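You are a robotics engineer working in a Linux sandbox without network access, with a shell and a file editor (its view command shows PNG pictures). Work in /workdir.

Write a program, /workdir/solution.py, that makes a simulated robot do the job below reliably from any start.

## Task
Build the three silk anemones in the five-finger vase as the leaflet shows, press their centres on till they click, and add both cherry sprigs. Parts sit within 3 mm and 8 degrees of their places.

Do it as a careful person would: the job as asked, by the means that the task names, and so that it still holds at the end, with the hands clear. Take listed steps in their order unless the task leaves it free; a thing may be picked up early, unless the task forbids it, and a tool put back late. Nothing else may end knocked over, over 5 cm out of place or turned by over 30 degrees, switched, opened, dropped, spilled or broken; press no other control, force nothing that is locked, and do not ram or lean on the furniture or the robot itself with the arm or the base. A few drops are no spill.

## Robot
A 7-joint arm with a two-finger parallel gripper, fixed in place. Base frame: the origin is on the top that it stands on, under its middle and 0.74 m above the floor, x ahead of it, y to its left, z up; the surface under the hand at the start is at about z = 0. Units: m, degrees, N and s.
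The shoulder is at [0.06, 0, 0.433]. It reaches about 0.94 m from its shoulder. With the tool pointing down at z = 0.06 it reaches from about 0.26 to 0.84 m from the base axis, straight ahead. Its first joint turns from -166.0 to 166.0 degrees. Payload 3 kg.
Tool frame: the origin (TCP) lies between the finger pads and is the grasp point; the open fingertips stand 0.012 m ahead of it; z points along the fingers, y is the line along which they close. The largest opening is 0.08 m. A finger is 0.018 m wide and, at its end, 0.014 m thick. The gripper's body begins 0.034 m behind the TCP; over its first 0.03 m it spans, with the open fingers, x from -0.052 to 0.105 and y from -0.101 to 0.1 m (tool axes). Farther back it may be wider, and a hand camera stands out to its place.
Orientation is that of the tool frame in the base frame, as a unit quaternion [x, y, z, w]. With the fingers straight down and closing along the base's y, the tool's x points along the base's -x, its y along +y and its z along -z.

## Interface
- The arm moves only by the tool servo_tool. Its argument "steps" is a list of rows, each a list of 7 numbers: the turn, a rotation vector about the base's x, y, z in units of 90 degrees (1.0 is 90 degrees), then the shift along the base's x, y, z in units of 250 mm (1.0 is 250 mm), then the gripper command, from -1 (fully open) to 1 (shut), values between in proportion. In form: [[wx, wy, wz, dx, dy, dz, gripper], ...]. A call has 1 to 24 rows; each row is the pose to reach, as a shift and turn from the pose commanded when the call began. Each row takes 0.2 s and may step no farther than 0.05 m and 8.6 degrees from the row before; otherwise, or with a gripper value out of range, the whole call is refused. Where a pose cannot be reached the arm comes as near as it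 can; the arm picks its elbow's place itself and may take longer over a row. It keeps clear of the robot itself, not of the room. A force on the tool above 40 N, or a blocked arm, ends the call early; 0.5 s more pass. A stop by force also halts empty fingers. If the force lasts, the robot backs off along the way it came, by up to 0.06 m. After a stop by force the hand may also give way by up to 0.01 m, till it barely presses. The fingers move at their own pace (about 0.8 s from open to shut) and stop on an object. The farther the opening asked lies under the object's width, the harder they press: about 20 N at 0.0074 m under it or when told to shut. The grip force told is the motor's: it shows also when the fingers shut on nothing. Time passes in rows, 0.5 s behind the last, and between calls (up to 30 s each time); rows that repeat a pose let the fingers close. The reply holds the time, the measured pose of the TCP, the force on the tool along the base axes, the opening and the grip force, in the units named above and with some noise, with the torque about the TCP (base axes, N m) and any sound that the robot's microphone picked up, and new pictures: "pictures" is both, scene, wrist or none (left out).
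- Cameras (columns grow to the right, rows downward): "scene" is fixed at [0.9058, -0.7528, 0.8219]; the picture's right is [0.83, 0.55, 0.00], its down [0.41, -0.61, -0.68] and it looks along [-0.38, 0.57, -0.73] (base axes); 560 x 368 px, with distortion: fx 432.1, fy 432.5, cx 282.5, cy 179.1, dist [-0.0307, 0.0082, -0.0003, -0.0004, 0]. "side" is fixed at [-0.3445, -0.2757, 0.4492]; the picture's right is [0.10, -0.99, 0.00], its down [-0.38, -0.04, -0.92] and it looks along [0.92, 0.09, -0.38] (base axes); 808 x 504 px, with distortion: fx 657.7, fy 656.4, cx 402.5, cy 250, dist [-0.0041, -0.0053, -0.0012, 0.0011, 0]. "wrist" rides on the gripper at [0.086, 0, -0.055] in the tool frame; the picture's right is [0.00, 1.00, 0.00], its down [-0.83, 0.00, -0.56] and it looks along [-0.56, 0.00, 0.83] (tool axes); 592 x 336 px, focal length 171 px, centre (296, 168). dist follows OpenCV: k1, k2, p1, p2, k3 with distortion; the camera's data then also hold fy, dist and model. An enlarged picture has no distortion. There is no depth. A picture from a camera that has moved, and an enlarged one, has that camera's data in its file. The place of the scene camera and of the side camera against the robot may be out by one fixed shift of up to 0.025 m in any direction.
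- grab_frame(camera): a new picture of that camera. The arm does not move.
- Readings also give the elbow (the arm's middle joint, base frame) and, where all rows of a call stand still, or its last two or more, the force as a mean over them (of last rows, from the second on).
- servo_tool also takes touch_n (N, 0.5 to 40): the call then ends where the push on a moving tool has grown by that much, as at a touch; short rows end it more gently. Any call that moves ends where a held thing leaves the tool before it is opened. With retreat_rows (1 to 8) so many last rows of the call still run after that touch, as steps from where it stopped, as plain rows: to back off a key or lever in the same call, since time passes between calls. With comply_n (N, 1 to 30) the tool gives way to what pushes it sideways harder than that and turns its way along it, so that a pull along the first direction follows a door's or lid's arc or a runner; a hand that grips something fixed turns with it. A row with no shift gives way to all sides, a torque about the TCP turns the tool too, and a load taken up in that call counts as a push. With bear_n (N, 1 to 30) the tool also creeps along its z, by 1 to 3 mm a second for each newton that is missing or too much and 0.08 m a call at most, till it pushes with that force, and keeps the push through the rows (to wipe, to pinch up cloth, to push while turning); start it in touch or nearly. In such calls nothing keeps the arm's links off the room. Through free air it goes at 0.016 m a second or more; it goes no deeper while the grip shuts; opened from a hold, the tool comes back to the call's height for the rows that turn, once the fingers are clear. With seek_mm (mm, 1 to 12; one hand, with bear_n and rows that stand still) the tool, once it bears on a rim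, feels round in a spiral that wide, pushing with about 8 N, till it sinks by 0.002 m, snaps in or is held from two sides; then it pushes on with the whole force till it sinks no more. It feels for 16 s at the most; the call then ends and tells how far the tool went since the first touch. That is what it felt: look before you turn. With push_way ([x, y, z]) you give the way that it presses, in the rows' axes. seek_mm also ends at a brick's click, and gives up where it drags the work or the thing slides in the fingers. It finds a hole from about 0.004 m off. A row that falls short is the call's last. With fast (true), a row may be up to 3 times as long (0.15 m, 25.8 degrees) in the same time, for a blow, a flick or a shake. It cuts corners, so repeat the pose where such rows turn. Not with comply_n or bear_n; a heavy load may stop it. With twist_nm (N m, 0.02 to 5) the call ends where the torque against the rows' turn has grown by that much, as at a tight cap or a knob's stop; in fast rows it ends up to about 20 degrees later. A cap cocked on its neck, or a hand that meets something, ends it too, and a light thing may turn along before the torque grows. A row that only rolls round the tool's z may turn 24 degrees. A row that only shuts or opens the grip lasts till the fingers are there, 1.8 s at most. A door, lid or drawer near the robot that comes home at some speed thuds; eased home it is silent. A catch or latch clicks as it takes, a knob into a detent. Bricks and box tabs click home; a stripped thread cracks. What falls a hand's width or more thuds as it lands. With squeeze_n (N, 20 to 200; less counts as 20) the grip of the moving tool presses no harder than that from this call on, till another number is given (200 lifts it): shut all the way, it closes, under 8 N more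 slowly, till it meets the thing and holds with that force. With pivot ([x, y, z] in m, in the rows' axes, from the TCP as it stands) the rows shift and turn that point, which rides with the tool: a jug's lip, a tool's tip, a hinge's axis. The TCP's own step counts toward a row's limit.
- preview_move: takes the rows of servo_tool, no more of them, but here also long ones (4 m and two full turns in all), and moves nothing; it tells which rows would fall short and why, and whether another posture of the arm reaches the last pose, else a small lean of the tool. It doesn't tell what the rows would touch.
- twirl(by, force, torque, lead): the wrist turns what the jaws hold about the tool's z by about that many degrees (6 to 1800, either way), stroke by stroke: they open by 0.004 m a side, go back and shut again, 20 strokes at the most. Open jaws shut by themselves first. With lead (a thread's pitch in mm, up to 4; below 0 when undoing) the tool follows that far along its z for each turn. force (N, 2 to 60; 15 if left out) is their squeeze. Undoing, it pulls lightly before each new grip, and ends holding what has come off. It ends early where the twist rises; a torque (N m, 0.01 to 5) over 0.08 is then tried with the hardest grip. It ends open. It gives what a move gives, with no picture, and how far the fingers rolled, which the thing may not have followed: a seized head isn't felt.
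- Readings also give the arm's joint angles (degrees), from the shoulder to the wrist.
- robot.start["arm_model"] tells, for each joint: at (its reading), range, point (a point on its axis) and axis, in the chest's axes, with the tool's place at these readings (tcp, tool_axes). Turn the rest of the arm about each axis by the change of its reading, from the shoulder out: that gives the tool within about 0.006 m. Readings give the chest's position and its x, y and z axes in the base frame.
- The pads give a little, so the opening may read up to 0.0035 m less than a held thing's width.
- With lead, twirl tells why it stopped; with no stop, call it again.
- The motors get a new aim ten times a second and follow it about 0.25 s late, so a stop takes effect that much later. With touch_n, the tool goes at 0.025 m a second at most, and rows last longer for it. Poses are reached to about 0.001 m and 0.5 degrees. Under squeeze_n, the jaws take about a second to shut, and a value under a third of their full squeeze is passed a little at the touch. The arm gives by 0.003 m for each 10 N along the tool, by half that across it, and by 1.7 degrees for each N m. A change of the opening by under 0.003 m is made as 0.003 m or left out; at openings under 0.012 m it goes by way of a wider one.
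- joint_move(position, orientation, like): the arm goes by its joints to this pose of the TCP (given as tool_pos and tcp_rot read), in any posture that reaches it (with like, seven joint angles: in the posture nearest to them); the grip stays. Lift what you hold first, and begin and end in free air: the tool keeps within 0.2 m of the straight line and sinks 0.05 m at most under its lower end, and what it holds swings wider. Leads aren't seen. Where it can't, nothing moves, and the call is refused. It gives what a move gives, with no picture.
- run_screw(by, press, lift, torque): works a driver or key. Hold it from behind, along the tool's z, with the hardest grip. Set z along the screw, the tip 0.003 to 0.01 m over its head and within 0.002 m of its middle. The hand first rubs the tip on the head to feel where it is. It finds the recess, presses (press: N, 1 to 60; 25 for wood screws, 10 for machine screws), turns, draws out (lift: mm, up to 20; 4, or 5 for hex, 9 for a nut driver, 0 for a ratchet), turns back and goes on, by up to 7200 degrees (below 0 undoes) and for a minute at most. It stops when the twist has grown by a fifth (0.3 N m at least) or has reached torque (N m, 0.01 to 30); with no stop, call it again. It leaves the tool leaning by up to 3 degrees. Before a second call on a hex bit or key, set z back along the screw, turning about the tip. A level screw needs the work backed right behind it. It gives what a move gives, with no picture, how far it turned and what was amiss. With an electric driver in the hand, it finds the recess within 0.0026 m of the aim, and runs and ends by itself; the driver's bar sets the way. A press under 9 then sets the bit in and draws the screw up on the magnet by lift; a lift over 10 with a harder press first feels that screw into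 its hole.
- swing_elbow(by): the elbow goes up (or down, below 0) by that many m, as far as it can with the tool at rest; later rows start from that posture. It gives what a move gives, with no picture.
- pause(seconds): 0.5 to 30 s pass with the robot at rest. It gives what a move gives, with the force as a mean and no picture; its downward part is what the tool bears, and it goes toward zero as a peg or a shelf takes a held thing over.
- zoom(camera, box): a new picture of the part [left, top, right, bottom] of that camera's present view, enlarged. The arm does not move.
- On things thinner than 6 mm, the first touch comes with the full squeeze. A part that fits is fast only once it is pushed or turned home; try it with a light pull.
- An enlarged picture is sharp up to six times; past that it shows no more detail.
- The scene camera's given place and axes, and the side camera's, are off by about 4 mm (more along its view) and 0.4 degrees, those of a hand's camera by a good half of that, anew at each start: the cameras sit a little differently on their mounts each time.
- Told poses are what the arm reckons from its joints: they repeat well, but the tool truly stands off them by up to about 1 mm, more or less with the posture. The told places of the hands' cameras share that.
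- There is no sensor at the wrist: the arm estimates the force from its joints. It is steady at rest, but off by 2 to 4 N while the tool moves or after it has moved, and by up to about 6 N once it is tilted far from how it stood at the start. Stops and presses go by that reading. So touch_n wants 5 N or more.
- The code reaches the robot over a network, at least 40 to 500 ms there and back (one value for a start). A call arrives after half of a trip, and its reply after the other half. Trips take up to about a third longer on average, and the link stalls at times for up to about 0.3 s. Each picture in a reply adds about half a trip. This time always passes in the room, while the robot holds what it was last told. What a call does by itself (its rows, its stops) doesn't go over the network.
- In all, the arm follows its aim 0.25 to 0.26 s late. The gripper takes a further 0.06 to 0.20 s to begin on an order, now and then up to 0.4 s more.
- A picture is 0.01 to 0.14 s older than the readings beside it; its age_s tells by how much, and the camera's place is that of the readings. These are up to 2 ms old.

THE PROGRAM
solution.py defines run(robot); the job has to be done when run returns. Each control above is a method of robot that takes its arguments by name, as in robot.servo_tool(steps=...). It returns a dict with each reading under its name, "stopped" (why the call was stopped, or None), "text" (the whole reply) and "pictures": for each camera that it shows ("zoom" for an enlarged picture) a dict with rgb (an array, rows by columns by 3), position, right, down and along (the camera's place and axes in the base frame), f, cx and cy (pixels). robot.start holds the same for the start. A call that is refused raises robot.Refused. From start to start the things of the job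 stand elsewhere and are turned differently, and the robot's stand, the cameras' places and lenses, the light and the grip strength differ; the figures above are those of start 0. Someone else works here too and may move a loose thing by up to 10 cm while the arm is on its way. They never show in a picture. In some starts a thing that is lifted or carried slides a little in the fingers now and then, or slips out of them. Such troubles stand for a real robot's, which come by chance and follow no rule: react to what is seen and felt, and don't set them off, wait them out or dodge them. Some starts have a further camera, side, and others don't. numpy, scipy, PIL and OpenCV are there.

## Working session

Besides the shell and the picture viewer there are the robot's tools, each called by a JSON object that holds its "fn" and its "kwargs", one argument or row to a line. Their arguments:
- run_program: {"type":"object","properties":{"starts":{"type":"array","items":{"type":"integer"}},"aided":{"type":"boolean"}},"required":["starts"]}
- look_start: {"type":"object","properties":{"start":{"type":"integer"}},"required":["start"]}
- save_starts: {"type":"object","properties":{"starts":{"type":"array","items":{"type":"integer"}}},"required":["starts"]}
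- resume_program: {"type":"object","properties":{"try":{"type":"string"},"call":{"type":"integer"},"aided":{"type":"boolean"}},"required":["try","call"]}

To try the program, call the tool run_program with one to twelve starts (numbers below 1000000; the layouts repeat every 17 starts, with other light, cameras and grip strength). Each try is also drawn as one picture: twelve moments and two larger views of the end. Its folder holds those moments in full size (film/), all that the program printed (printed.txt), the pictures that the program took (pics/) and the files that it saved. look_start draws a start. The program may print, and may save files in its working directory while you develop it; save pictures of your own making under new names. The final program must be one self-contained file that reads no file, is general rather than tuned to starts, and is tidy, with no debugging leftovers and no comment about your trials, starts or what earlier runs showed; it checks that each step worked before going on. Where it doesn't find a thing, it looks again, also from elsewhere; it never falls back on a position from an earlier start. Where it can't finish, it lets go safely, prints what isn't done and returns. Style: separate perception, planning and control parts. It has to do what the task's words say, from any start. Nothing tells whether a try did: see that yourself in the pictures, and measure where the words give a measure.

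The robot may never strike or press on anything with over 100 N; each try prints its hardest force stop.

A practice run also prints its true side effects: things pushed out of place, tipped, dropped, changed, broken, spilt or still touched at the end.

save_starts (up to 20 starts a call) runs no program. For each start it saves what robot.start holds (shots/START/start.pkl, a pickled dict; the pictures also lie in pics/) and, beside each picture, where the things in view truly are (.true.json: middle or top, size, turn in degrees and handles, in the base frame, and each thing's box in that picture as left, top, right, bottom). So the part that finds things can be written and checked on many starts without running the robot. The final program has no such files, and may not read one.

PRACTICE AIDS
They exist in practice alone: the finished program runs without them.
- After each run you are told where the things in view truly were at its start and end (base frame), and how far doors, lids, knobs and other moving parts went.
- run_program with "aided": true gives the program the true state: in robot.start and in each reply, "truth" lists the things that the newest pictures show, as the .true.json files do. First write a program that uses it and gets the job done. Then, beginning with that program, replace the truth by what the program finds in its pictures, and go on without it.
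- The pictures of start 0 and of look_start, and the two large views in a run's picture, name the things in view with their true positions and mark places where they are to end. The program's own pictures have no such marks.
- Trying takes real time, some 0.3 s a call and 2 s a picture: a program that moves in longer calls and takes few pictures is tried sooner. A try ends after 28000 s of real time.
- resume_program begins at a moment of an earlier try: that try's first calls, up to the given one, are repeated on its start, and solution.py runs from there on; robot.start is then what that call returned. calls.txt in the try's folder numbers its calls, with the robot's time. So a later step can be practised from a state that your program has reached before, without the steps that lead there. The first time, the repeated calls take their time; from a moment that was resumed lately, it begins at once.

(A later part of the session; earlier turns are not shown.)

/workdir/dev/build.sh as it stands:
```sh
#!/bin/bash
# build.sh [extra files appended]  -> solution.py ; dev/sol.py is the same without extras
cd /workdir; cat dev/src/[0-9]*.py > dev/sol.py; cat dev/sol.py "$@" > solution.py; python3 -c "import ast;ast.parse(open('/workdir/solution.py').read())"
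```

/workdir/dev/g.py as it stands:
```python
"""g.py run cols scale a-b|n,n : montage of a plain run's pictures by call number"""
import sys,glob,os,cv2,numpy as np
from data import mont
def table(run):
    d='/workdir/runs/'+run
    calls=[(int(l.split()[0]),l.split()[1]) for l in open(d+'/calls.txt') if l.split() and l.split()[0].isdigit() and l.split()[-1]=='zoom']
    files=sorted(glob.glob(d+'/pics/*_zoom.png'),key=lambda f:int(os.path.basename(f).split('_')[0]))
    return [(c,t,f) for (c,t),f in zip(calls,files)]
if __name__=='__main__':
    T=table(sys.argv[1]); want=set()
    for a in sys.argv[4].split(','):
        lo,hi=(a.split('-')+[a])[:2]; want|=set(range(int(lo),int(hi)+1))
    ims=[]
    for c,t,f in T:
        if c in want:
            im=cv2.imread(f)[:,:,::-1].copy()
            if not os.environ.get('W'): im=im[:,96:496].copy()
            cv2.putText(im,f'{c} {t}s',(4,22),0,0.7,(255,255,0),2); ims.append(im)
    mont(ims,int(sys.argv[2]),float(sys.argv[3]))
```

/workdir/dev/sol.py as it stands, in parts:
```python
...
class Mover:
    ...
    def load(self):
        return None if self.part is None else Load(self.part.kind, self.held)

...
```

View /workdir/dev/m.png

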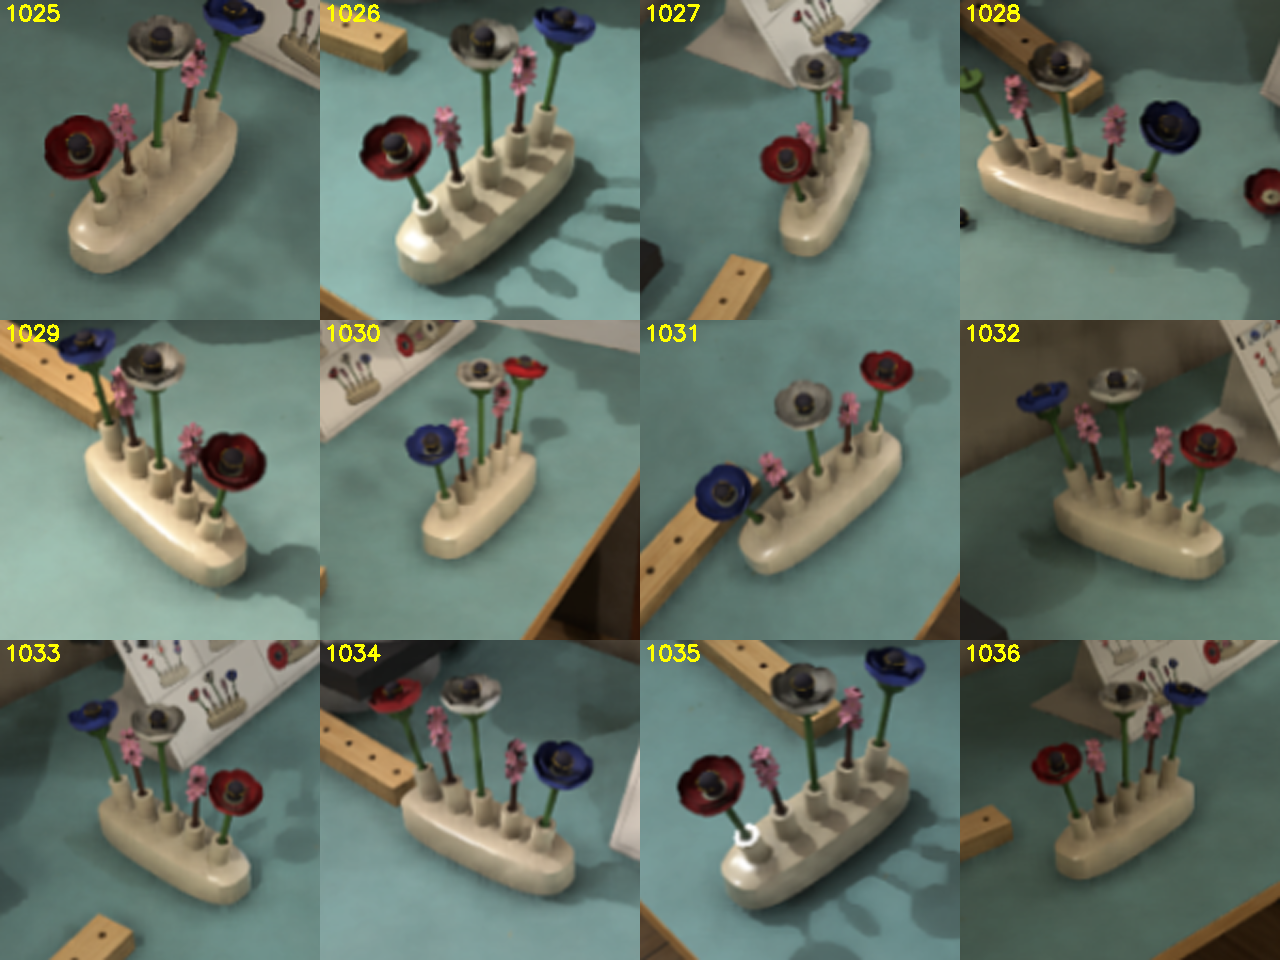

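```bash
cd /workdir/dev; python3 g.py 092_start1028 4 0.8 363-420; sed -n 1,195p src/46_lookout.py; sed -n 228,262p src/26_parts.py
```

```text
# ======================================================================================
# Control: looking
# ======================================================================================

class Lookout:
    """Takes the hand's camera to where things can be seen, and keeps the scene up to date."""

    def __init__(self, mover):
        self.mover, self.arm, self.planner, self.scene = mover, mover.arm, mover.planner, mover.scene
        self.overviews = 0

    def look_at(self, part, margin, below=0.0):
        kind, spot = part.kind, part.spot
        return self.arm.look(np.vstack([circle(spot.at(height), spot.axis, kind.radius + margin, 8)
                                        for height in (part.sunk - margin / 2 - below, kind.height + margin / 2)]))

    def from_sides(self, target, distance, shot, count=2, slants=(25, 15, 35), yaws=YAWS[::2], costs=0.0):
        """Pictures of the target, each from another side."""
        space, pictures, costs = self.mover.space(), [], np.zeros(len(yaws)) + costs
        for _ in range(count + 1):
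            plans = (self.planner.view(space, target, distance + farther, yaws, steep, self.arm.q, self.arm.opening,
                                       self.mover.load, costs)
                     for farther, steep in ((0, slants), (0.06, (*slants, 45)), (0.13, (*slants, 45))))
            plan = len(pictures) < count and next(filter(None, plans), None)
            if not plan:
                break
            if self.mover.reach(plan, space):
                pictures.append(shot())
            costs += 20 * np.maximum(heading(yaws) @ unit(plan.ready.R[:, 0] * [-1, -1, 0]) - 0.3, 0)
        return pictures

    # ---- the table as a whole ----

    def overview(self):
        """Pictures of the whole table from high above, from other places than the last time."""
        table, arm, pictures = self.scene.table, self.arm, []
        if self.scene.known:
            space = self.mover.space()
        else:
            self.mover.rise(0.33)
            space = self.mover.unknown_space()
        outward = np.sign(table.along @ (table.middle - self.mover.kin.shoulder))
        under = ((0.5, 0.3), (0.7, 0.5), (0.35, 0.1))[self.overviews % 3]
        self.overviews += 1
        for place in np.array([(0, 1), (1, 1), (1, -1), (0, -1), (-1, -1), (-1, 1)]) * outward:
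            target = table.share(*(place * [0.6, 0.5]))
            plan = self.planner.overhead(space, table.share(*(place * under)), target, table.along * outward,
                                         arm.q, arm.opening, self.mover.load)
            if self.mover.reach(plan, space):
                pictures.append(arm.look_ahead(target))
        if not pictures:
            raise Trouble("the arm can't get above the table")
        return pictures

    def survey(self, first_pictures):
        """Find the table and all that stands on it."""
        scene, arm = self.scene, self.arm
        scene.table = find_table(first_pictures) or find_table(arm.look_from_afar())
        if scene.table is None:
            raise Trouble("the table isn't to be seen")
        for _ in range(4):
            pictures = self.overview()
            arm.cast = np.median([picture.own_cast() for picture in pictures], 0)
            scene.table = find_table(pictures) or scene.table
            self.note_fixtures(pictures)
            if scene.known and self.locate_vase(calibrate=True):
                break
        else:
            raise Trouble("the vase, the rack and the leaflet aren't all to be seen")
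        self.note_fixtures([picture.correct(arm.camera_error) for picture in pictures], keep_vase=True)
        scene.loose += find_loose(pictures, scene.table, scene.screens())
        self.look_at_rack()

    def note_fixtures(self, pictures, keep_vase=False):
        scene = self.scene
        scene.leaflet = find_leaflet(pictures, scene.table) or scene.leaflet
        vase = None if keep_vase else find_vase(pictures, scene.table)
        if vase is not None:
            scene.move_vase(vase)
        rack = find_rack(pictures, scene.table, scene.vase)
        if rack is not None and (scene.rack is None or rack.apart(scene.rack) > 0.012):
            scene.loose = [part for part in scene.loose if not part.sunk] + [
                Part(LONG_STEM, "", rack.hole(index), Rack.DEPTH) for index in range(len(Rack.HOLES))]
        scene.rack = rack or scene.rack

    def look_again(self, doubt_vase=False):
        """A new overview; whatever has moved is noted anew or forgotten. Returns its pictures."""
        scene = self.scene
        pictures = self.overview()
        vase = find_vase(pictures, scene.table)
        moved = vase is not None and vase.apart(scene.vase) > 0.012
        self.note_fixtures(pictures, keep_vase=not moved)
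        scene.loose = [part for part in scene.loose if not shows_gone(part, pictures)]
        if (moved or doubt_vase) and not self.locate_vase():
            self.locate_vase()
        return pictures

    def locate_vase(self, calibrate=False):
        """Measure the vase from several sides, and with it how the hand's camera sits; whether all views agree."""
        scene, arm, vase = self.scene, self.arm, self.scene.vase
        turns = np.radians(np.arange(0, 360, 15))
        pictures = self.from_sides(vase.mouth(2).foot, 0.15 if calibrate else 0.27,
                                   lambda: arm.look(vase.spheres()[-70:, :3]), 4 if calibrate else 2, (35, 25, 15),
                                   vase.yaw + np.pi / 4 + turns, 0.5 * np.abs(np.sin(2 * turns)))
        if not pictures:
            return False
        vase, fit = fit_vase(vase, pictures, 0.012, np.array([0.003] * 3 + [0.12] * 3) * calibrate,
                             [tube for tube, stack in enumerate(scene.stacks) if stack],
                             scene.screens([vase] + [part for part in scene.loose if not part.colour]))
        if min(fit.supports) < 0.35 or any(bare_views(pictures, vase.mouth(tube).foot) for tube in (0, 4)):
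            return False
        arm.camera_error = fit.camera_error
        scene.move_vase(vase)
        return True

    def look_at_rack(self):
        """Note anew what stands in the rack."""
        scene, rack = self.scene, self.scene.rack
        corners = rack.place([(along, 0, height) for along in (-0.11, 0.11) for height in (0.0, 0.17)])
        turns = np.radians([side + turn_ for side in (90, 270) for turn_ in (0, -20, 20, -40, 40)])
        pictures = self.from_sides(corners.mean(0), 0.27, lambda: self.arm.look(corners), 1, (40, 30),
                                   rack.yaw + turns, np.abs(np.cos(turns)))
        if pictures:
            scene.loose = [part for part in scene.loose if not part.sunk] + find_racked(pictures, rack)

    # ---- a part that has gone astray ----

    def find(self, kind, colour, near=None):
        """Look for one more such part: in the rack, round a place, then all over the table."""
        scene, arm, tried = self.scene, self.arm, []
        count = len(scene.stock(kind, colour))
        looks = [self.look_again, self.look_again]
        if near is not None:
            near = near * [1, 1, 0]
            looks.insert(0, lambda: self.from_sides(near, 0.33, lambda: arm.look_ahead(near), slants=(10, 20, 30)))
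        for look in looks:
            if kind in RODS:
                self.look_at_rack()
            if len(scene.stock(kind, colour)) > count:
                return True
            places = stray_places(kind, colour, look(), scene.table, scene.screens())
            for place in [place for place in places
                          if all(np.linalg.norm(place - other) > 0.008 for other in tried)][:3]:
                tried.append(place)
                if self.examine(kind, colour, place):
                    return True
        return False

    def look_in_vase(self, tube, seated):
        """Look for a part that has left the hand near its seat: it may sit there, or lie on the flower."""
        scene, stack = self.scene, self.scene.stacks[tube]
        blockers = scene.screens(stack + [scene.vase])
        stack.append(seated)     # the hand keeps clear of it while it looks
        try:
            pictures = self.from_sides(seated.spot.at(seated.kind.height), 0.15, lambda: self.look_at(seated, 0.018))
        finally:
            stack.pop()
        perched = pictures and stack and fit_perched(seated, pictures, blockers)
        if perched:
            scene.loose.append(perched)
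        elif pictures and sits_home(seated, stack, pictures, blockers):
            stack.append(seated)

    def examine(self, kind, colour, place):
        """Look closely at a place; whether a part lies there that wasn't known."""
        scene, target = self.scene, place + UP * 0.008
        distance, size = (0.24, 0.1) if kind in RODS else (0.19, kind.radius + 0.025)
        pictures = self.from_sides(target, distance, lambda: self.arm.look(circle(target, UP, size, 8)))
        if pictures and kind not in RODS:
            place = next((other for other in stray_places(kind, colour, pictures, scene.table, scene.screens())
                          if np.linalg.norm(other - place) < 0.03), place)
        part = pictures and fit_fallen(kind, colour, resting_spots(kind, place, pictures), pictures, scene.screens())
        if not part or any(np.linalg.norm(part.middle - other.middle) < 0.008 for other in scene.stock(kind, colour)):
            return False
        scene.loose.append(part)
        return True

    # ---- close looks from where the hand is ----

    def measure(self, part, radius):
        """Look at a part that rests on the table or in the rack; whether it is there, as far as that shows."""
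        picture, upright = self.look_at(part, radius), part.spot.axis[2] > 0.9
        spot, fit = fit_resting(part, picture, radius, self.scene.screens([part]))
        if fit.support >= (SURE if upright else 0.3) and fit.visible > 0.1:
            part.spot = spot
            return True
        if part.kind is SPRIG:
            return blossoms_show(picture, part.spot)
        return radius < 0.005 and (fit.support > 0.25 or fit.visible <= 0.1)

    def confirm(self, part):
        """Measure a part from two sides on which nothing hides it."""
        shown = self.from_sides(part.middle, 0.15 + part.kind.height / 2, lambda: self.measure(part, 0.012))
    return max((Fit(edges_of, pictures, frame, spread, blockers=blockers).run(reach) for reach in (radius, radius / 3)),
               key=lambda fit: fit.support)


def sits_home(part, stack, pictures, blockers):
    """Whether the pictures show the part at its spot on top of the stack, or in the empty tube."""
    if part.kind is SPRIG:
        return all(blossoms_show(picture, part.spot) for picture in pictures)
    frame = Pose(part.spot.at(part.sunk), frame_about(part.spot.axis))
    if part.kind in STEMS:
        return fit_part(part, pictures, frame, [0.0005, 0.0005, 0.002, 1, 1, 0], 0.006, blockers)[1].support > 0.35
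    stem, bare = stack[0], part.kind is not CENTRE

    def edges_of(picture, move):
        return [edge.only(~(bare & covered(picture, edge.points, stem.spot, stem.kind.outline[4:])))
                for edge in part_edges(picture, part, part.spot.in_base(move))]
    aside = 0.0004 * len(pictures)
    fit = Fit(edges_of, pictures, frame, [aside, aside, 0.004, 2, 2, 0], blockers=blockers).run(0.006)
    spot = part.spot.in_base(fit.move)
    height = (spot.foot - part.spot.foot) @ part.spot.axis
    return (fit.support > 0.35 and angle_between(spot.axis, part.spot.axis) < 10
            and (abs(height) < 0.0023 if bare else -0.004 < height < 0.008))


def resting_spots(kind, place, pictures):
    """The ways in which a part that shows at this place may lie there, the likeliest first."""
    if kind in RODS:
        seen_at, test = (0.092, ("bark", 0.005, 0.06)) if kind is SPRIG else (kind.height / 2, ("green", 0.01, 0.11))
        spots = [Spot(place + UP * 0.006 - axis * seen_at, axis) for axis in heading(np.radians(range(0, 360, 4)))]
        evidence = np.array([rod_evidence(pictures, spot, *test) for spot in spots])
        evidence = ndimage.gaussian_filter1d(evidence, 1.5, mode="wrap")
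        peaks = np.flatnonzero(evidence == ndimage.maximum_filter1d(evidence, 15, mode="wrap"))
        return [Spot(spots[i].at(slide), spots[i].axis)
                for i in peaks[np.argsort(-evidence[peaks])[:2]] for slide in (0.0, -0.022, 0.022)]
    tilts, sides = (np.radians([40, 75, 105, 140]), YAWS[::4]) if kind in RINGS else ([np.pi / 2], YAWS[::2])
```

View /workdir/dev/m.png

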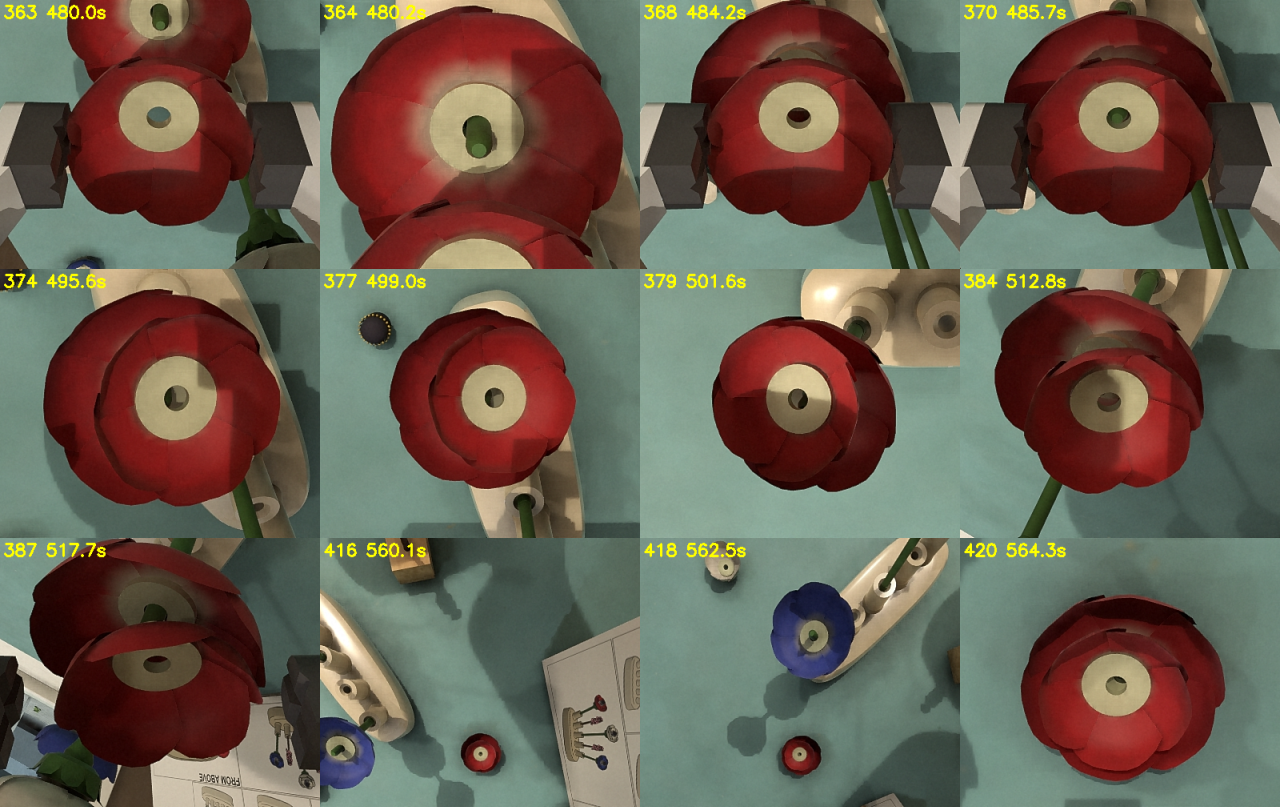

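```bash
cd /workdir; dev/build.sh dev/dbg.py dev/jlog.py; cat dev/dbg.py dev/jlog.py | head -120; sed -n 1,200p dev/src/40_control.py; cat dev/src/42_mover.py
```

```text
# ---------------- development hooks ----------------
import pickle as _pk, time as _t, traceback as _tb, re as _re, sys as _sys
np.set_printoptions(precision=2, suppress=True, linewidth=200)
_N = {'pic': 0, 'call': -1, 'job': None}
_LOG = open('log.txt', 'w')
def _log(*a): print(f"[{_N['call']}]", *a, file=_LOG, flush=True)
_zoom0 = Arm._zoom
def _zoom1(self, *a):
    p = _zoom0(self, *a); _N['pic'] += 1; _N['call'] += 1; p.n = _N['pic']
    d = dict(p.data); d['rgb'] = cv2.imencode('.png', np.asarray(d['rgb']))[1]
    _pk.dump((d, p.tool.p, p.tool.R, p.opening, p.error, p.cast), open(f"p{p.n:03d}.pkl", 'wb'))
    return p
Arm._zoom = _zoom1
_read0 = Arm._read
def _read1(self, r):
    _read0(self, r); _N['call'] += 1; _N['truth'] = r.get('truth') or _N.get('truth')
    t = r['text']
    t = _re.sub('the force on the tool changed by as much.*', 'TOUCH', t)
    rest = [l for l in t.split('\n') if not _re.match(r'(stops so far|joints allow|mean force|clock|tool_pos|tcp_rot|contact_force|moment|grip_width|gripper_force|joint angles|elbow|chest)', l) and l.strip()]
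    if rest and _N['call'] > 0: _log('   ~', ' | '.join(rest)[:260], 'F', self.force)
Arm._read = _read1
_run0 = Fit.run
def _run1(self, radius):
    _run0(self, radius)
    who = _sys._getframe(1).f_code.co_name + '<' + _sys._getframe(2).f_code.co_name
    x = self.x * self.spread
    _log('  fit', who, [getattr(p, 'n', 0) for p in self.pictures], 'sup %.2f vis %.2f' % (self.support, self.visible), x[:3] * 1e3, np.degrees(x[3:6]), *([np.round(self.supports, 2)] if len(self.pictures) > 1 else []), *((x[6:9] * 1e3, np.degrees(x[9:])) if self.spread[6:].any() else ()))
    for p in self.pictures:
        im = p.rgb.copy()
        for e in self._edges(p):
            for u, v in p.project(e.points): cv2.circle(im, (int(u), int(v)), 0, (255, 0, 255) if e.rough else (255, 255, 0), -1)
        cv2.putText(im, f"{getattr(p, 'n', 0)} {who} {self.support:.2f}", (4, 328), 0, 0.5, (255, 255, 0), 1)
        cv2.imwrite(f"f{getattr(p, 'n', 0):03d}.png", im[:, :, ::-1])
    return self
Fit.run = _run1
def _wrap(name, before=None, after=None):
    cls = next((c for c in (Job, Lookout, Mover) if hasattr(c, name)), None)
    f = getattr(cls, name)
    def g(self, *a, **k):
        if before: _log(name, before(self, *a, **k))
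        try: r = f(self, *a, **k)
        except Trouble as e:
            if not getattr(e, 'seen', 0): _log('!!', name, type(e).__name__, e); e.seen = 1
            raise
        out = after and after(self, r)
        if out: _log(*((out,) if out.startswith('!!') else (name, '->', out)))
        return r
    setattr(cls, name, g)
def _state(self, step):
    _pk.dump(_dump(self), open(f"state{_N['call']:04d}.pkl", 'wb'))
    return f"{step.tube} {step.kind.name} {step.colour} cpu {_t.process_time():.0f}"
def _dump(j):
    s = j.scene
    P = lambda p: (p.kind.name, p.colour, p.spot.foot, p.spot.axis, p.sunk)
    return dict(table=vars(s.table), **{k: getattr(s, k) and (getattr(s, k).middle, getattr(s, k).yaw) for k in ('vase', 'rack', 'leaflet')},
                loose=[P(p) for p in s.loose], stacks=[[P(p) for p in st] for st in s.stacks], err=j.arm.camera_error, q=j.arm.q, cast=j.arm.cast)
_wrap('do_step', _state, lambda j, r: r and f"!! GAVE UP {r}")
_loose = lambda j, r: '; '.join(f"{p} {(p.spot.foot[:2]*1e3).round()}" + ('' if p.spot.axis[2] > 0.9 else f" ax {p.spot.axis.round(1)}") for p in j.scene.loose)
_wrap('survey', None, lambda j, r: _loose(j, r) + f" vase {j.scene.vase}")
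_wrap('pick', lambda j, p, plan, *a: f"{p} {p.spot.foot*1e3} pitch {pitch_of(p.spot.in_tool(plan.work)):.0f} cost {plan.cost:.2f} q {np.degrees(plan.q).round()}", lambda j, r: j.mover.held and f"w {j.arm.opening*1e3:.1f} held {j.mover.held.foot*1e3} {j.mover.held.axis}")
_wrap('measure_held', None, lambda j, r: '!! held not seen' if r is None else ('!! slid ' if r > 0.004 else '') + f"{r*1e3:.1f} w {j.arm.opening*1e3:.1f} held {j.mover.held.foot*1e3} {j.mover.held.axis}")
_wrap('set_down', lambda j: f"!! {j.mover.part}")
for _n in ('place', 'press', 'travel', 'take', 'check_hold', 'bring', 'shift', 'overview'): _wrap(_n)
for _n in ('measure_entry', 'still_holds', 'sees_home', 'insert', 'release', 'locate_vase', 'reach'): _wrap(_n, None, lambda j, r, n=_n: not r and f"!! {n} false")
_wrap('find', lambda j, k, c, near=None: f"!! {c} {k.name} {near}", lambda j, r: f"{r}"); _wrap('look_again', lambda j, **k: '!!', _loose)
_wrap('examine', lambda j, k, c, place: place * 1e3)
_runjob = run
class _Proxy:
    def __init__(s, r): s.r = r
    def __getattr__(s, n):
        f = getattr(s.r, n)
        if n in ('start', 'Refused'): return f
        def g(**k):
            try: out = f(**k)
            except s.r.Refused as e:
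                _log('REFUSED', n, str(e)[:60], np.round(k.get('like', 0))); raise
            if n in ('grab_frame', 'preview_move'): _N['call'] += 1
            if n == 'servo_tool' and _N.get('last'):
                a, b = _N['last'], out
                de, dp = (np.linalg.norm(np.subtract(a[x], b[x])) for x in ('elbow', 'tool_pos'))
                if de > dp + 0.04: _log('   !! elbow swung', round(de, 3), round(dp, 3), np.round(a['joint angles']), np.round(b['joint angles']))
            if 'elbow' in out: _N['last'] = {x: out[x] for x in ('elbow', 'tool_pos', 'joint angles')}
            if n == 'joint_move':
                d = np.array(out['joint angles']) - k['like']
                if np.abs(d[[1, 3, 5]]).max() > 8 or np.abs(d).max() > 30: _log('   posture off', np.round(k['like']), np.round(d))
            return out
        return g
def run(robot):
    try: _runjob(_Proxy(robot))
    except Exception: _log(_tb.format_exc()[-1500:]); print('EXC', _tb.format_exc()[-60:])
_ff = fit_fallen
def fit_fallen(kind, *a):
    f = _ff(kind, *a); _log("FALLEN", kind.name, f and (f.middle * 1000, f.spot.axis)); return f
_fp = fit_perched
def fit_perched(seated, *a):
    f = _fp(seated, *a); _log("!! PERCHED", seated.kind.name, f and ((f.middle - seated.middle) * 1000, f.spot.axis)); return f

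_jm = Arm.joint_move
def _jm1(self, pose, q):
    q0 = self.q.copy(); r = _jm(self, pose, q)
    print(_N['call'], r, *np.degrees(np.r_[q0, q, self.q]).round(1), *self.force, self.opening, file=_JL, flush=True)
    return r
_JL = open('joints.txt', 'w')
Arm.joint_move = _jm1

# ======================================================================================
# Control: moving
# ======================================================================================

class Trouble(Exception):
    """A step didn't work out."""


class Missing(Trouble):
    """A part isn't where it was thought to be; it may lie near this place."""

    def __init__(self, part, near, what="isn't where it should be"):
        super().__init__(f"the {part} {what}")
        self.part, self.near = part, near


class Lost(Trouble):
    """A part isn't to be seen anywhere."""


class VaseMoved(Trouble):
    """The vase doesn't show where it was."""


class Arm:
    """The robot's controls in metres and poses, with the pose it was last told kept track of."""

    FULL_OPENING, SHUT = 0.08, 0.001
    FINEST = 5500.0      # pixels for a metre; finer pictures show more than the known shapes hold

    def __init__(self, robot):
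        self.robot = robot
        self.clicked = self.touched = False
        self.bumped = False      # into something, on a way that was thought to be free
        self._read(robot.start)
        self.aim = self.pose
        self.asked = min(self.opening, self.FULL_OPENING)
        self.camera_error, self.cast = np.zeros(6), None
        self.lens = Picture(robot.start["pictures"]["wrist"])
        self.mount = Pose(self.pose.to_tool(self.lens.eye), self.pose.R.T @ self.lens.R)

    def _call(self, control, **arguments):
        try:
            return getattr(self.robot, control)(**arguments)
        except self.robot.Refused as refusal:
            raise Trouble(f"the robot refuses a call ({refusal})") from refusal

    def _read(self, reply):
        self.pose = Pose(np.array(reply["tool_pos"], float), Rotation.from_quat(reply["tcp_rot"]).as_matrix())
        self.q = np.radians(reply["joint angles"])
        self.opening = reply["grip_width"]
        self.force = np.array(reply["contact_force"], float)
        self.slipped = "left the tool" in reply["text"]
        self.clicked |= "snap" in reply["text"]

    def _servo(self, rows, end, **options):
        """Send the rows; True if all of them ran."""
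        before = self.pose, self.q
        reply = self._call("servo_tool", steps=[[float(x) for x in row] for row in rows], **options)
        self._read(reply)
        if "arm was blocked" in reply["text"]:
            self.joint_move(*before)
            raise Trouble("the arm is blocked")
        self.touched = bool(reply["stopped"]) and not self.slipped
        cut_short = bool(reply["stopped"]) or "out of reach" in reply["text"]
        give = 0.003 + 0.0004 * np.linalg.norm(self.force)
        if cut_short or np.linalg.norm(self.pose.p - end.p) > give:
            self.aim = self.pose
            return False
        self.aim = end
        return True

    def _rows(self, target, step):
        shift, spin = target.p - self.aim.p, rotvec_of(target.R @ self.aim.R.T)
        count = max(1, int(np.ceil(max(np.linalg.norm(shift) / step, np.degrees(np.linalg.norm(spin)) / 6))))
        grip = float(np.clip(1 - 2 * self.asked / self.FULL_OPENING, -1, 1))
        shares = np.arange(1, count + 1) / count
        return [[*(spin * s / (np.pi / 2)), *(shift * s / 0.25), grip] for s in shares], shift, spin

    def line(self, target, step=0.02, rest=1, **options):
        """Straight move; False if a touch, a force or the arm's reach ended it early."""
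        while True:
            rows, shift, spin = self._rows(target, step)
            if len(rows) + rest <= 24:
                return self._servo(rows + rows[-1:] * rest, target, **options)
            share = min(20, len(rows) - 1) / len(rows)
            end = Pose(self.aim.p + shift * share, turn(spin * share) @ self.aim.R)
            if not self._servo(rows[:min(20, len(rows) - 1)], end, **options):
                return False

    def settle(self, target, within=0.0003, tries=3):
        """Go to the target and take out what the joints' friction leaves over."""
        if not self.line(target):
            return False
        for _ in range(tries):
            miss = target.p - self.pose.p
            if np.linalg.norm(miss) < within * 1.5:
                break
            if not self.line(self.aim.shifted(miss * 0.8)):
                return False
        return True

    def grip(self, opening, **options):
        self.asked = opening
        self.line(self.aim, rest=2, **options)

    def ease_open(self, opening):
        """Open in small steps, so that what was held doesn't follow a finger."""
        widths = np.linspace(self.opening, opening, max(2, int((opening - self.opening) / 0.004) + 1))[1:]
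        self.asked = opening
        self._servo([[0] * 6 + [1 - 2 * width / self.FULL_OPENING] for width in (*widths, opening)], self.aim)

    def pause(self, seconds):
        self._read(self._call("pause", seconds=seconds))

    def joint_move(self, pose, q):
        """Whether the arm arrived; None if it refused to go."""
        try:
            reply = self.robot.joint_move(position=[float(x) for x in pose.p],
                                          orientation=[float(x) for x in Rotation.from_matrix(pose.R).as_quat()],
                                          like=[float(x) for x in np.degrees(q)])
        except self.robot.Refused:
            return None
        self._read(reply)
        self.bumped |= bool(reply["stopped"]) and not self.slipped
        arrived = not reply["stopped"] and np.linalg.norm(self.pose.p - pose.p) < 0.004
        self.aim = pose if arrived else self.pose
        return arrived

    def _pixels(self, points):
        self.lens.told = Pose(self.pose.to_base(self.mount.p), self.pose.R @ self.mount.R)
        return np.clip(self.lens.correct(self.camera_error).project(points), 0, self.lens.size)

    def _zoom(self, middle, factor):
        half = self.lens.size / factor / 2
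        middle = np.clip(middle, half, self.lens.size - half)
        reply = self._call("zoom", camera="wrist", box=[float(x) for x in (*(middle - half), *(middle + half))])
        return Picture(reply["pictures"]["zoom"], self.camera_error, self.pose, self.opening, self.cast)

    def look(self, points):
        """A picture of the hand's camera, enlarged so far as these points stay in it."""
        uv = self._pixels(points)
        factor = (self.lens.size / np.maximum(np.ptp(uv, axis=0), 1)).min()
        factor = min(factor, self.FINEST / self.lens.scale(np.mean(points, 0)))
        return self._zoom((uv.min(0) + uv.max(0)) / 2, np.clip(factor, 1.05, 6.0))

    def look_ahead(self, target):
        """All that the hand's camera sees short of the fingers, round the target."""
        return self._zoom([self._pixels(target)[0], 0.0], 1.56)

    def look_from_afar(self):
        """Pictures of the cameras that are fixed in the room."""
        names = [name for name in self.robot.start["pictures"] if name != "wrist"]
        return [Picture(self._call("grab_frame", camera=name)["pictures"][name]) for name in names]


class Mover:
    """Takes the hand, with what it holds, through the known scene."""

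    def __init__(self, robot, scene):
        self.arm, self.kin, self.scene = Arm(robot), Kinematics(robot.start), scene
        self.planner = Planner(self.kin, self.arm.mount)
        self.part = self.held = None     # what the fingers hold, and its spot in tool axes
        self.trail = []                  # the postures that the arm has passed through

    @property
    def load(self):
        return None if self.part is None else Load(self.part.kind, self.held)

    def space(self, without=()):
        return Space(self.kin, self.scene.spheres(without), self.scene.walls(), self.scene.table)

    def unknown_space(self):
        """Before the room is known: high over the table, and inside each long edge that may have a wall."""
        table = self.scene.table
        walls = [(table.share(0, side) - side * table.across * 0.02, -side * table.across) for side in (1, -1)]
        walls = [wall for wall in walls
                 if Space(self.kin, [], [wall]).gap(self.arm.q[None], Arm.FULL_OPENING)[0] > -0.06]
        lid = sheet(table.share(-1, -1) + UP * 0.2, *(2 * Table.HALF[:, None] * [table.along, table.across]), 0.08)
        lid = lid[np.linalg.norm((lid - self.kin.shoulder)[:, :2], axis=1) > 0.2]
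        return Space(self.kin, balls(lid, 0.06), walls)

    def check_hold(self):
        if self.part is not None and (self.arm.slipped or self.arm.opening < self.part.kind.widths[0]):
            self.arm.grip(0.0)
            if self.arm.opening < Arm.SHUT:
                part, near = self.part, self.held.in_base(self.arm.pose).foot
                self.part = self.held = None
                raise Missing(part, near)

    def let_go(self):
        width = open_width(self.part.kind)
        self.part = self.held = None
        self.arm.ease_open(width)

    def catches(self, part, held):
        """Shut the fingers to feel whether the part that they let go has stayed between them."""
        self.arm.grip(0.0)
        if self.arm.opening > Arm.SHUT:
            self.part, self.held = part, held
        return self.part is not None

    def rise(self, height):
        self.arm.line(self.arm.aim.shifted(UP * max(height - self.arm.aim.p[2], 0.0)), rest=0)

    def withdraw(self):
        """Take the hand well away from the flowers."""
        arm, yaws = self.arm, YAWS[::2]
        if not self.reach(self.planner.view(self.space(), self.scene.vase.mouth(2).at(0.1), 0.3, yaws, (35, 25, 45),
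                                            arm.q, arm.opening, self.load, np.zeros(len(yaws)))):
            self.rise(0.3)

    def reach(self, plan, space=None):
        """Go to the plan's pose in free air; whether there was a way."""
        way = plan and find_way(space or self.space(), self.arm.opening, self.load, self.arm.q, plan.q, self.trail)
        return bool(way) and all(self._hop(q) for q in way)

    def travel(self, plan):
        if not self.reach(plan):
            raise Trouble("no free way for the arm")

    def _hop(self, q, splits=3):
        """One straight move of the joints; in halves where the arm won't take it whole."""
        arm, pose = self.arm, self.kin.forward(q)
        arrived = arm.joint_move(pose, q)
        if arrived is None and splits:
            return self._hop((arm.q + q) / 2, splits - 1) and self._hop(q, splits - 1)
        if arrived is None:
            arrived = arm.line(pose)
        self.trail.append(arm.q)
        self.check_hold()
        return arrived
```

{"fn": "run_program", "kwargs": {
  "starts": [1028],
  "aided": true
}}

```text
start 1028: the program ran to its end; ended at 841 s after 651 calls; force stops 0; side effects: none; picture: runs/093_start1028/film.png
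truly, at the start (base frame, m): five-finger vase middle [0.46, -0.08, 0.04], turned 13.0 degrees; short flower stem middle [0.186, 0.076, 0.065], turned -10.0 degrees; calyx middle [0.308, -0.212, 0.005], turned -22.0 degrees; large petal ring middle [0.696, -0.239, 0.009], turned -39.0 degrees; small petal ring middle [0.648, -0.141, 0.008], turned -94.0 degrees; long flower stem middle [0.316, 0.053, 0.083], turned -10.0 degrees; calyx middle [0.102, -0.146, 0.005], turned -22.0 degrees; large petal ring middle [0.644, -0.022, 0.009], turned 116.0 degrees; small petal ring middle [0.59, -0.227, 0.008], turned -52.0 degrees; short flower stem middle [0.23, 0.068, 0.065], turned -10.0 degrees; calyx middle [0.185, -0.189, 0.005], turned 167.0 degrees; large petal ring middle [0.456, -0.24, 0.009], turned 122.0 degrees; small petal ring middle [0.794, -0.255, 0.008], turned -44.0 degrees; cherry blossom sprig middle [0.359, 0.045, 0.063], turned -10.0 degrees; cherry blossom sprig middle [0.273, 0.061, 0.063], turned -10.0 degrees; flower centre middle [0.375, -0.174, 0.01], turned -166.0 degrees
truly, at the end (base frame, m): five-finger vase middle [0.397, -0.053, 0.04], turned 16.0 degrees; short flower stem middle [0.486, -0.028, 0.106], turned -46.0 degrees; calyx middle [0.297, -0.082, 0.142], turned 10.0 degrees; large petal ring middle [0.293, -0.083, 0.155], turned 15.0 degrees; small petal ring middle [0.292, -0.083, 0.158], turned -99.0 degrees; long flower stem middle [0.397, -0.053, 0.126], turned -31.0 degrees; calyx middle [0.397, -0.053, 0.182], turned 47.0 degrees; large petal ring middle [0.397, -0.053, 0.196], turned 107.0 degrees; small petal ring middle [0.397, -0.053, 0.199], turned -42.0 degrees; short flower stem middle [0.307, -0.078, 0.106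], turned -46.0 degrees; calyx middle [0.497, -0.025, 0.142], turned -129.0 degrees; large petal ring middle [0.501, -0.024, 0.155], turned 174.0 degrees; small petal ring middle [0.502, -0.024, 0.158], turned -14.0 degrees; cherry blossom sprig middle [0.352, -0.066, 0.105], turned -74.0 degrees; cherry blossom sprig middle [0.442, -0.041, 0.105], turned -45.0 degrees; flower centre middle [0.503, -0.023, 0.165], turned -155.0 degrees
Done: three anemones and two sprigs stand in the vase.
```

```bash
cd /workdir/dev; cat > t1.py <<'E'
from g import table
import json,numpy as np
T=table('092_start1028')
for c,t,f in T:
    if 341<=c<=390:
        j=json.load(open(f[:-4]+'.json')); print(c,t,np.round(np.array(j['position'])*1e3,1),np.round(j['along'],3),round(j['f']))
E
python3 t1.py; sed -n 1,75p src/15_things.py; grep -n "def least_depth" -B2 -A22 src/34_plans.py; grep -n "def open_width" -A12 src/*.py; grep -n "def fit_perched" -A32 src/26_parts.py; grep -n "def makeshift_grasps_of" -A40 src/34_plans.py
```

```text
341 455.4 [ 599.3 -124.6  146.3] [ 0.23  -0.086 -0.969] 668
344 458.9 [ 590.3 -120.1  101.3] [ 0.23  -0.086 -0.969] 552
363 480.0 [ 277.7 -106.3  272.3] [ 0.484  0.017 -0.875] 499
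364 480.2 [ 277.7 -106.3  272.3] [ 0.484  0.017 -0.875] 790
368 484.2 [ 270.1 -100.9  247.7] [ 0.482  0.006 -0.876] 497
370 485.7 [ 271.  -100.5  241.7] [ 0.482  0.007 -0.876] 497
374 495.6 [ 259.8 -103.7  285. ] [ 0.482  0.006 -0.876] 729
377 499.0 [ 290.1 -106.1  302.3] [ 0.413 -0.004 -0.911] 576
379 501.6 [342.9 -43.6 301.7] [ 0.072 -0.408 -0.91 ] 603
384 512.8 [ 246.4 -128.5  249.7] [ 0.784  0.131 -0.607] 621
387 517.7 [ 255.6 -134.8  205.3] [ 0.785  0.141 -0.603] 537

# ======================================================================================
# The things of the job: their shapes, and what is known of where they are
# ======================================================================================

def balls(points, radius):
    points = np.reshape(points, (-1, 3))
    return np.column_stack([points, np.broadcast_to(radius, len(points))])


@dataclass(frozen=True, eq=False)
class Kind:
    """A round part; its outline is a list of (height, radius) from the foot up."""
    name: str
    outline: tuple
    hold: float              # the height on it to which the fingertips reach when it stands
    waist: float             # the height at which it is taken when it has fallen over
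    widths: tuple            # the least and the most that the grip reads on it
    pitches: tuple           # the tool's pitches against its axis at which it can be seen and placed
    rise: float = 0.0        # the height of its hub, on which the next part rests
    play: float = 0.0        # how far it sits above the hub under it

    @property
    def height(self):
        return self.outline[-1][0]

    @property
    def radius(self):
        return max(radius for _, radius in self.outline)

    def radius_at(self, height):
        return np.interp(height, *np.transpose(self.outline))

    @cached_property
    def spheres(self):
        """Spheres that cover the part as it stands at the origin."""
        found = []
        for height in np.linspace(0.001, self.height - 0.001, int(self.height / 0.004) + 2):
            radius = self.radius_at(height)
            if radius < 0.005:
                found.append(balls(UP * height, radius))
            else:
                found.append(balls(circle(UP * height, UP, radius - 0.001, int(radius / 0.0008)), 0.0015))
                found.append(balls(UP * height, min(radius, 0.008, self.height - height)))
        return np.vstack(found)


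PIN_LENGTH, PIN_RADIUS, COLLAR_RADIUS, SHAFT_RADIUS = 0.0263, 0.0028, 0.0068, 0.0035


def stem_kind(name, length):
    seat = length - PIN_LENGTH
    outline = ((0, SHAFT_RADIUS), (seat - 0.0084, SHAFT_RADIUS), (seat - 0.0024, COLLAR_RADIUS), (seat, COLLAR_RADIUS),
               (seat + 1e-5, PIN_RADIUS), (length - 0.003, PIN_RADIUS), (length, 0.00135))
    return Kind(name, outline, hold=seat + 0.002, waist=length - 0.05, widths=(0.001, 0.012), pitches=(-95, 95))


LONG_STEM, SHORT_STEM = stem_kind("long stem", 0.154), stem_kind("short stem", 0.118)
SPRIG = Kind("sprig", ((0, SHAFT_RADIUS), (0.066, SHAFT_RADIUS), (0.07, 0.0095), (0.114, 0.0095)),
             hold=0.099, waist=0.112, widths=(0.004, 0.023), pitches=(-30, 95))
CALYX = Kind("calyx", ((0, 0.009), (0.0025, 0.013), (0.01, 0.0137)),
             hold=0.002, waist=0.008, widths=(0.018, 0.031), pitches=(-60, 25), rise=0.01)
LARGE_RING = Kind("large ring", ((0, 0.013), (0.006, 0.022), (0.013, 0.028), (0.018, 0.03)),
                  hold=0.005, waist=0.015, widths=(0.045, 0.064), pitches=(-60, 14), rise=0.0036, play=0.0004)
SMALL_RING = Kind("small ring", ((0, 0.012), (0.006, 0.018), (0.012, 0.0215), (0.016, 0.0225)),
                  hold=0.007, waist=0.013, widths=(0.033, 0.049), pitches=(-60, 12), rise=0.0036, play=0.0003)
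CENTRE = Kind("centre", ((0, 0.0084), (0.0135, 0.0085), (0.0165, 0.0074), (0.018, 0.0062), (0.019, 0.0046),
                         (0.0203, 0.0024)),
              hold=0.0094, waist=0.01, widths=(0.011, 0.021), pitches=(-60, 30), rise=0.02, play=0.001)
HUB_RADIUS, HOLE_RADIUS, COUNTERSINK = 0.0105, 0.0032, 0.0014
BEADS_HEIGHT, BEADS_RADIUS = 0.0125, 0.00975
STEMS, RINGS = (LONG_STEM, SHORT_STEM), (LARGE_RING, SMALL_RING)
RODS = STEMS + (SPRIG,)


136-
137-
138:def least_depth(kind):
139-    """How far the part's foot has to be under its entry before it may be let go."""
140-    return 0.011 if kind in RODS else 0.0025 if kind in (SMALL_RING, CENTRE) else 0.005
141-
142-
143-def repeats(turns, failed):
144-    """How many of the failed rotations each of these is like; endless for one that has failed twice."""
145-    traces = np.einsum("aij,bij->ab", turns, np.reshape(failed, (-1, 3, 3)))
146-    return np.where((traces > 2.96).sum(1) < 2, (traces > 2.4).sum(1), np.inf)
147-
148-
149-class Planner:
150-    """Chooses among the ways to hold the hand: in reach, clear of things, with a free view."""
151-
152-    def __init__(self, kinematics, mount):
153-        self.kin, self.mount = kinematics, mount
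154-
155-    def _best(self, space, ready, work, costs, opening, near):
156-        best = None
157-        for i in np.argsort(costs):
158-            if not np.isfinite(costs[i]) or (best and costs[i] >= best.cost - 0.05):
159-                break
160-            poses = [Pose(pose.p[i], pose.R[i]) for pose in (ready, work) if pose]
src/34_plans.py:134:def open_width(kind):
src/34_plans.py-135-    return min(0.08, max(0.024, kind.widths[1] + 0.012))
src/34_plans.py-136-
src/34_plans.py-137-
src/34_plans.py-138-def least_depth(kind):
src/34_plans.py-139-    """How far the part's foot has to be under its entry before it may be let go."""
src/34_plans.py-140-    return 0.011 if kind in RODS else 0.0025 if kind in (SMALL_RING, CENTRE) else 0.005
src/34_plans.py-141-
src/34_plans.py-142-
src/34_plans.py-143-def repeats(turns, failed):
src/34_plans.py-144-    """How many of the failed rotations each of these is like; endless for one that has failed twice."""
src/34_plans.py-145-    traces = np.einsum("aij,bij->ab", turns, np.reshape(failed, (-1, 3, 3)))
src/34_plans.py-146-    return np.where((traces > 2.96).sum(1) < 2, (traces > 2.4).sum(1), np.inf)
293:def fit_perched(seated, pictures, blockers):
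294-    """The part as it lies on its flower, off its seat; None if it doesn't show there."""
295-    above, axis = seated.spot.at(0.01), seated.spot.axis
296-    parts = [replace(seated, spot=Spot(foot, axis)) for foot in (above, *circle(above, axis, seated.kind.radius, 8))]
297-    ratings = [fit_freely(part, pictures, [0.008] * 3 + [12] * 3, blockers)
298-               * (np.linalg.norm(part.middle - seated.middle) > 0.009) for part in parts]
299-    return parts[np.argmax(ratings)] if max(ratings) > 0.55 else None
300-
301-
302-def fit_fallen(kind, colour, spots, pictures, blockers):
303-    """The part as it lies on the table, fitted from the best of several first guesses; None if none holds."""
304-    found, score = None, 0.3
305-    spreads = [[0.008, 0.008, 0.001, 1.5, 1.5, 6], [0.008] * 3 + [6] * 3] if kind in RODS else [[0.008] * 3 + [12] * 3]
306-    for spread, start in product(spreads, spots):
307-        part = Part(kind, colour, start)
308-        rating = fit_freely(part, pictures, spread, blockers)
309-        lowest = part.spheres()[:, 2].min()
310-        rating -= 30 * max(lowest - 0.003, -0.002 - lowest, 0.0)
311-        if rating > score and (kind not in RINGS or petals_match(part, pictures)):
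312-            found, score = part, rating
313-        if score > 0.75:
314-            break
315-    if found and found.spheres()[:, 2].min() < 0.003:
316-        axis = found.spot.axis
317-        found.spot = resting(kind, found.middle, UP * np.sign(axis[2]) if abs(axis[2]) > 0.985 else axis)
318-    return found
319-
320-
321-# ======================================================================================
322-# Perception: what is known of the room
323-# ======================================================================================
324-
325-@dataclass
106:def makeshift_grasps_of(part, spheres):
107-    """Ways to take a part that are only good for moving it on the table."""
108-    if part.kind not in RODS:
109-        return edge_grasps_of(part)
110-    return skewed_grasps_of(part, spheres) if part.spot.axis[2] <= 0.5 else []
111-
112-
113-def once_gripped(kind, held):
114-    """Where the part lies in tool axes after the jaws have shut on it."""
115-    if kind not in RODS or abs(held.axis[1]) < 0.2:
116-        return held
117-    along, axis = -held.foot[1] / held.axis[1], unit(held.axis * [1, 0, 1])
118-    return Spot(held.at(along) - axis * along, axis)
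119-
120-
121-def release_pitch(kind, held):
122-    """The tool's pitch for leaving a part on the table: a rod lying, the rest so that they end upright."""
123-    pitch = pitch_of(held)
124-    if kind in RODS:
125-        return np.clip(pitch - np.copysign(90, pitch), -45, 25)
126-    return 45 if pitch > 55 else np.clip(pitch, -45, 25)
127-
128-
129-def lowest_height(up):
130-    """The tool's height at which the hand is just clear of the table; up is given in tool axes."""
131-    return 0.002 - (hand_boxes(0.0)[:, CORNERS, np.arange(3)] @ up).min()
132-
133-
134-def open_width(kind):
135-    return min(0.08, max(0.024, kind.widths[1] + 0.012))
136-
137-
138-def least_depth(kind):
139-    """How far the part's foot has to be under its entry before it may be let go."""
140-    return 0.011 if kind in RODS else 0.0025 if kind in (SMALL_RING, CENTRE) else 0.005
141-
142-
143-def repeats(turns, failed):
144-    """How many of the failed rotations each of these is like; endless for one that has failed twice."""
145-    traces = np.einsum("aij,bij->ab", turns, np.reshape(failed, (-1, 3, 3)))
146-    return np.where((traces > 2.96).sum(1) < 2, (traces > 2.4).sum(1), np.inf)
```

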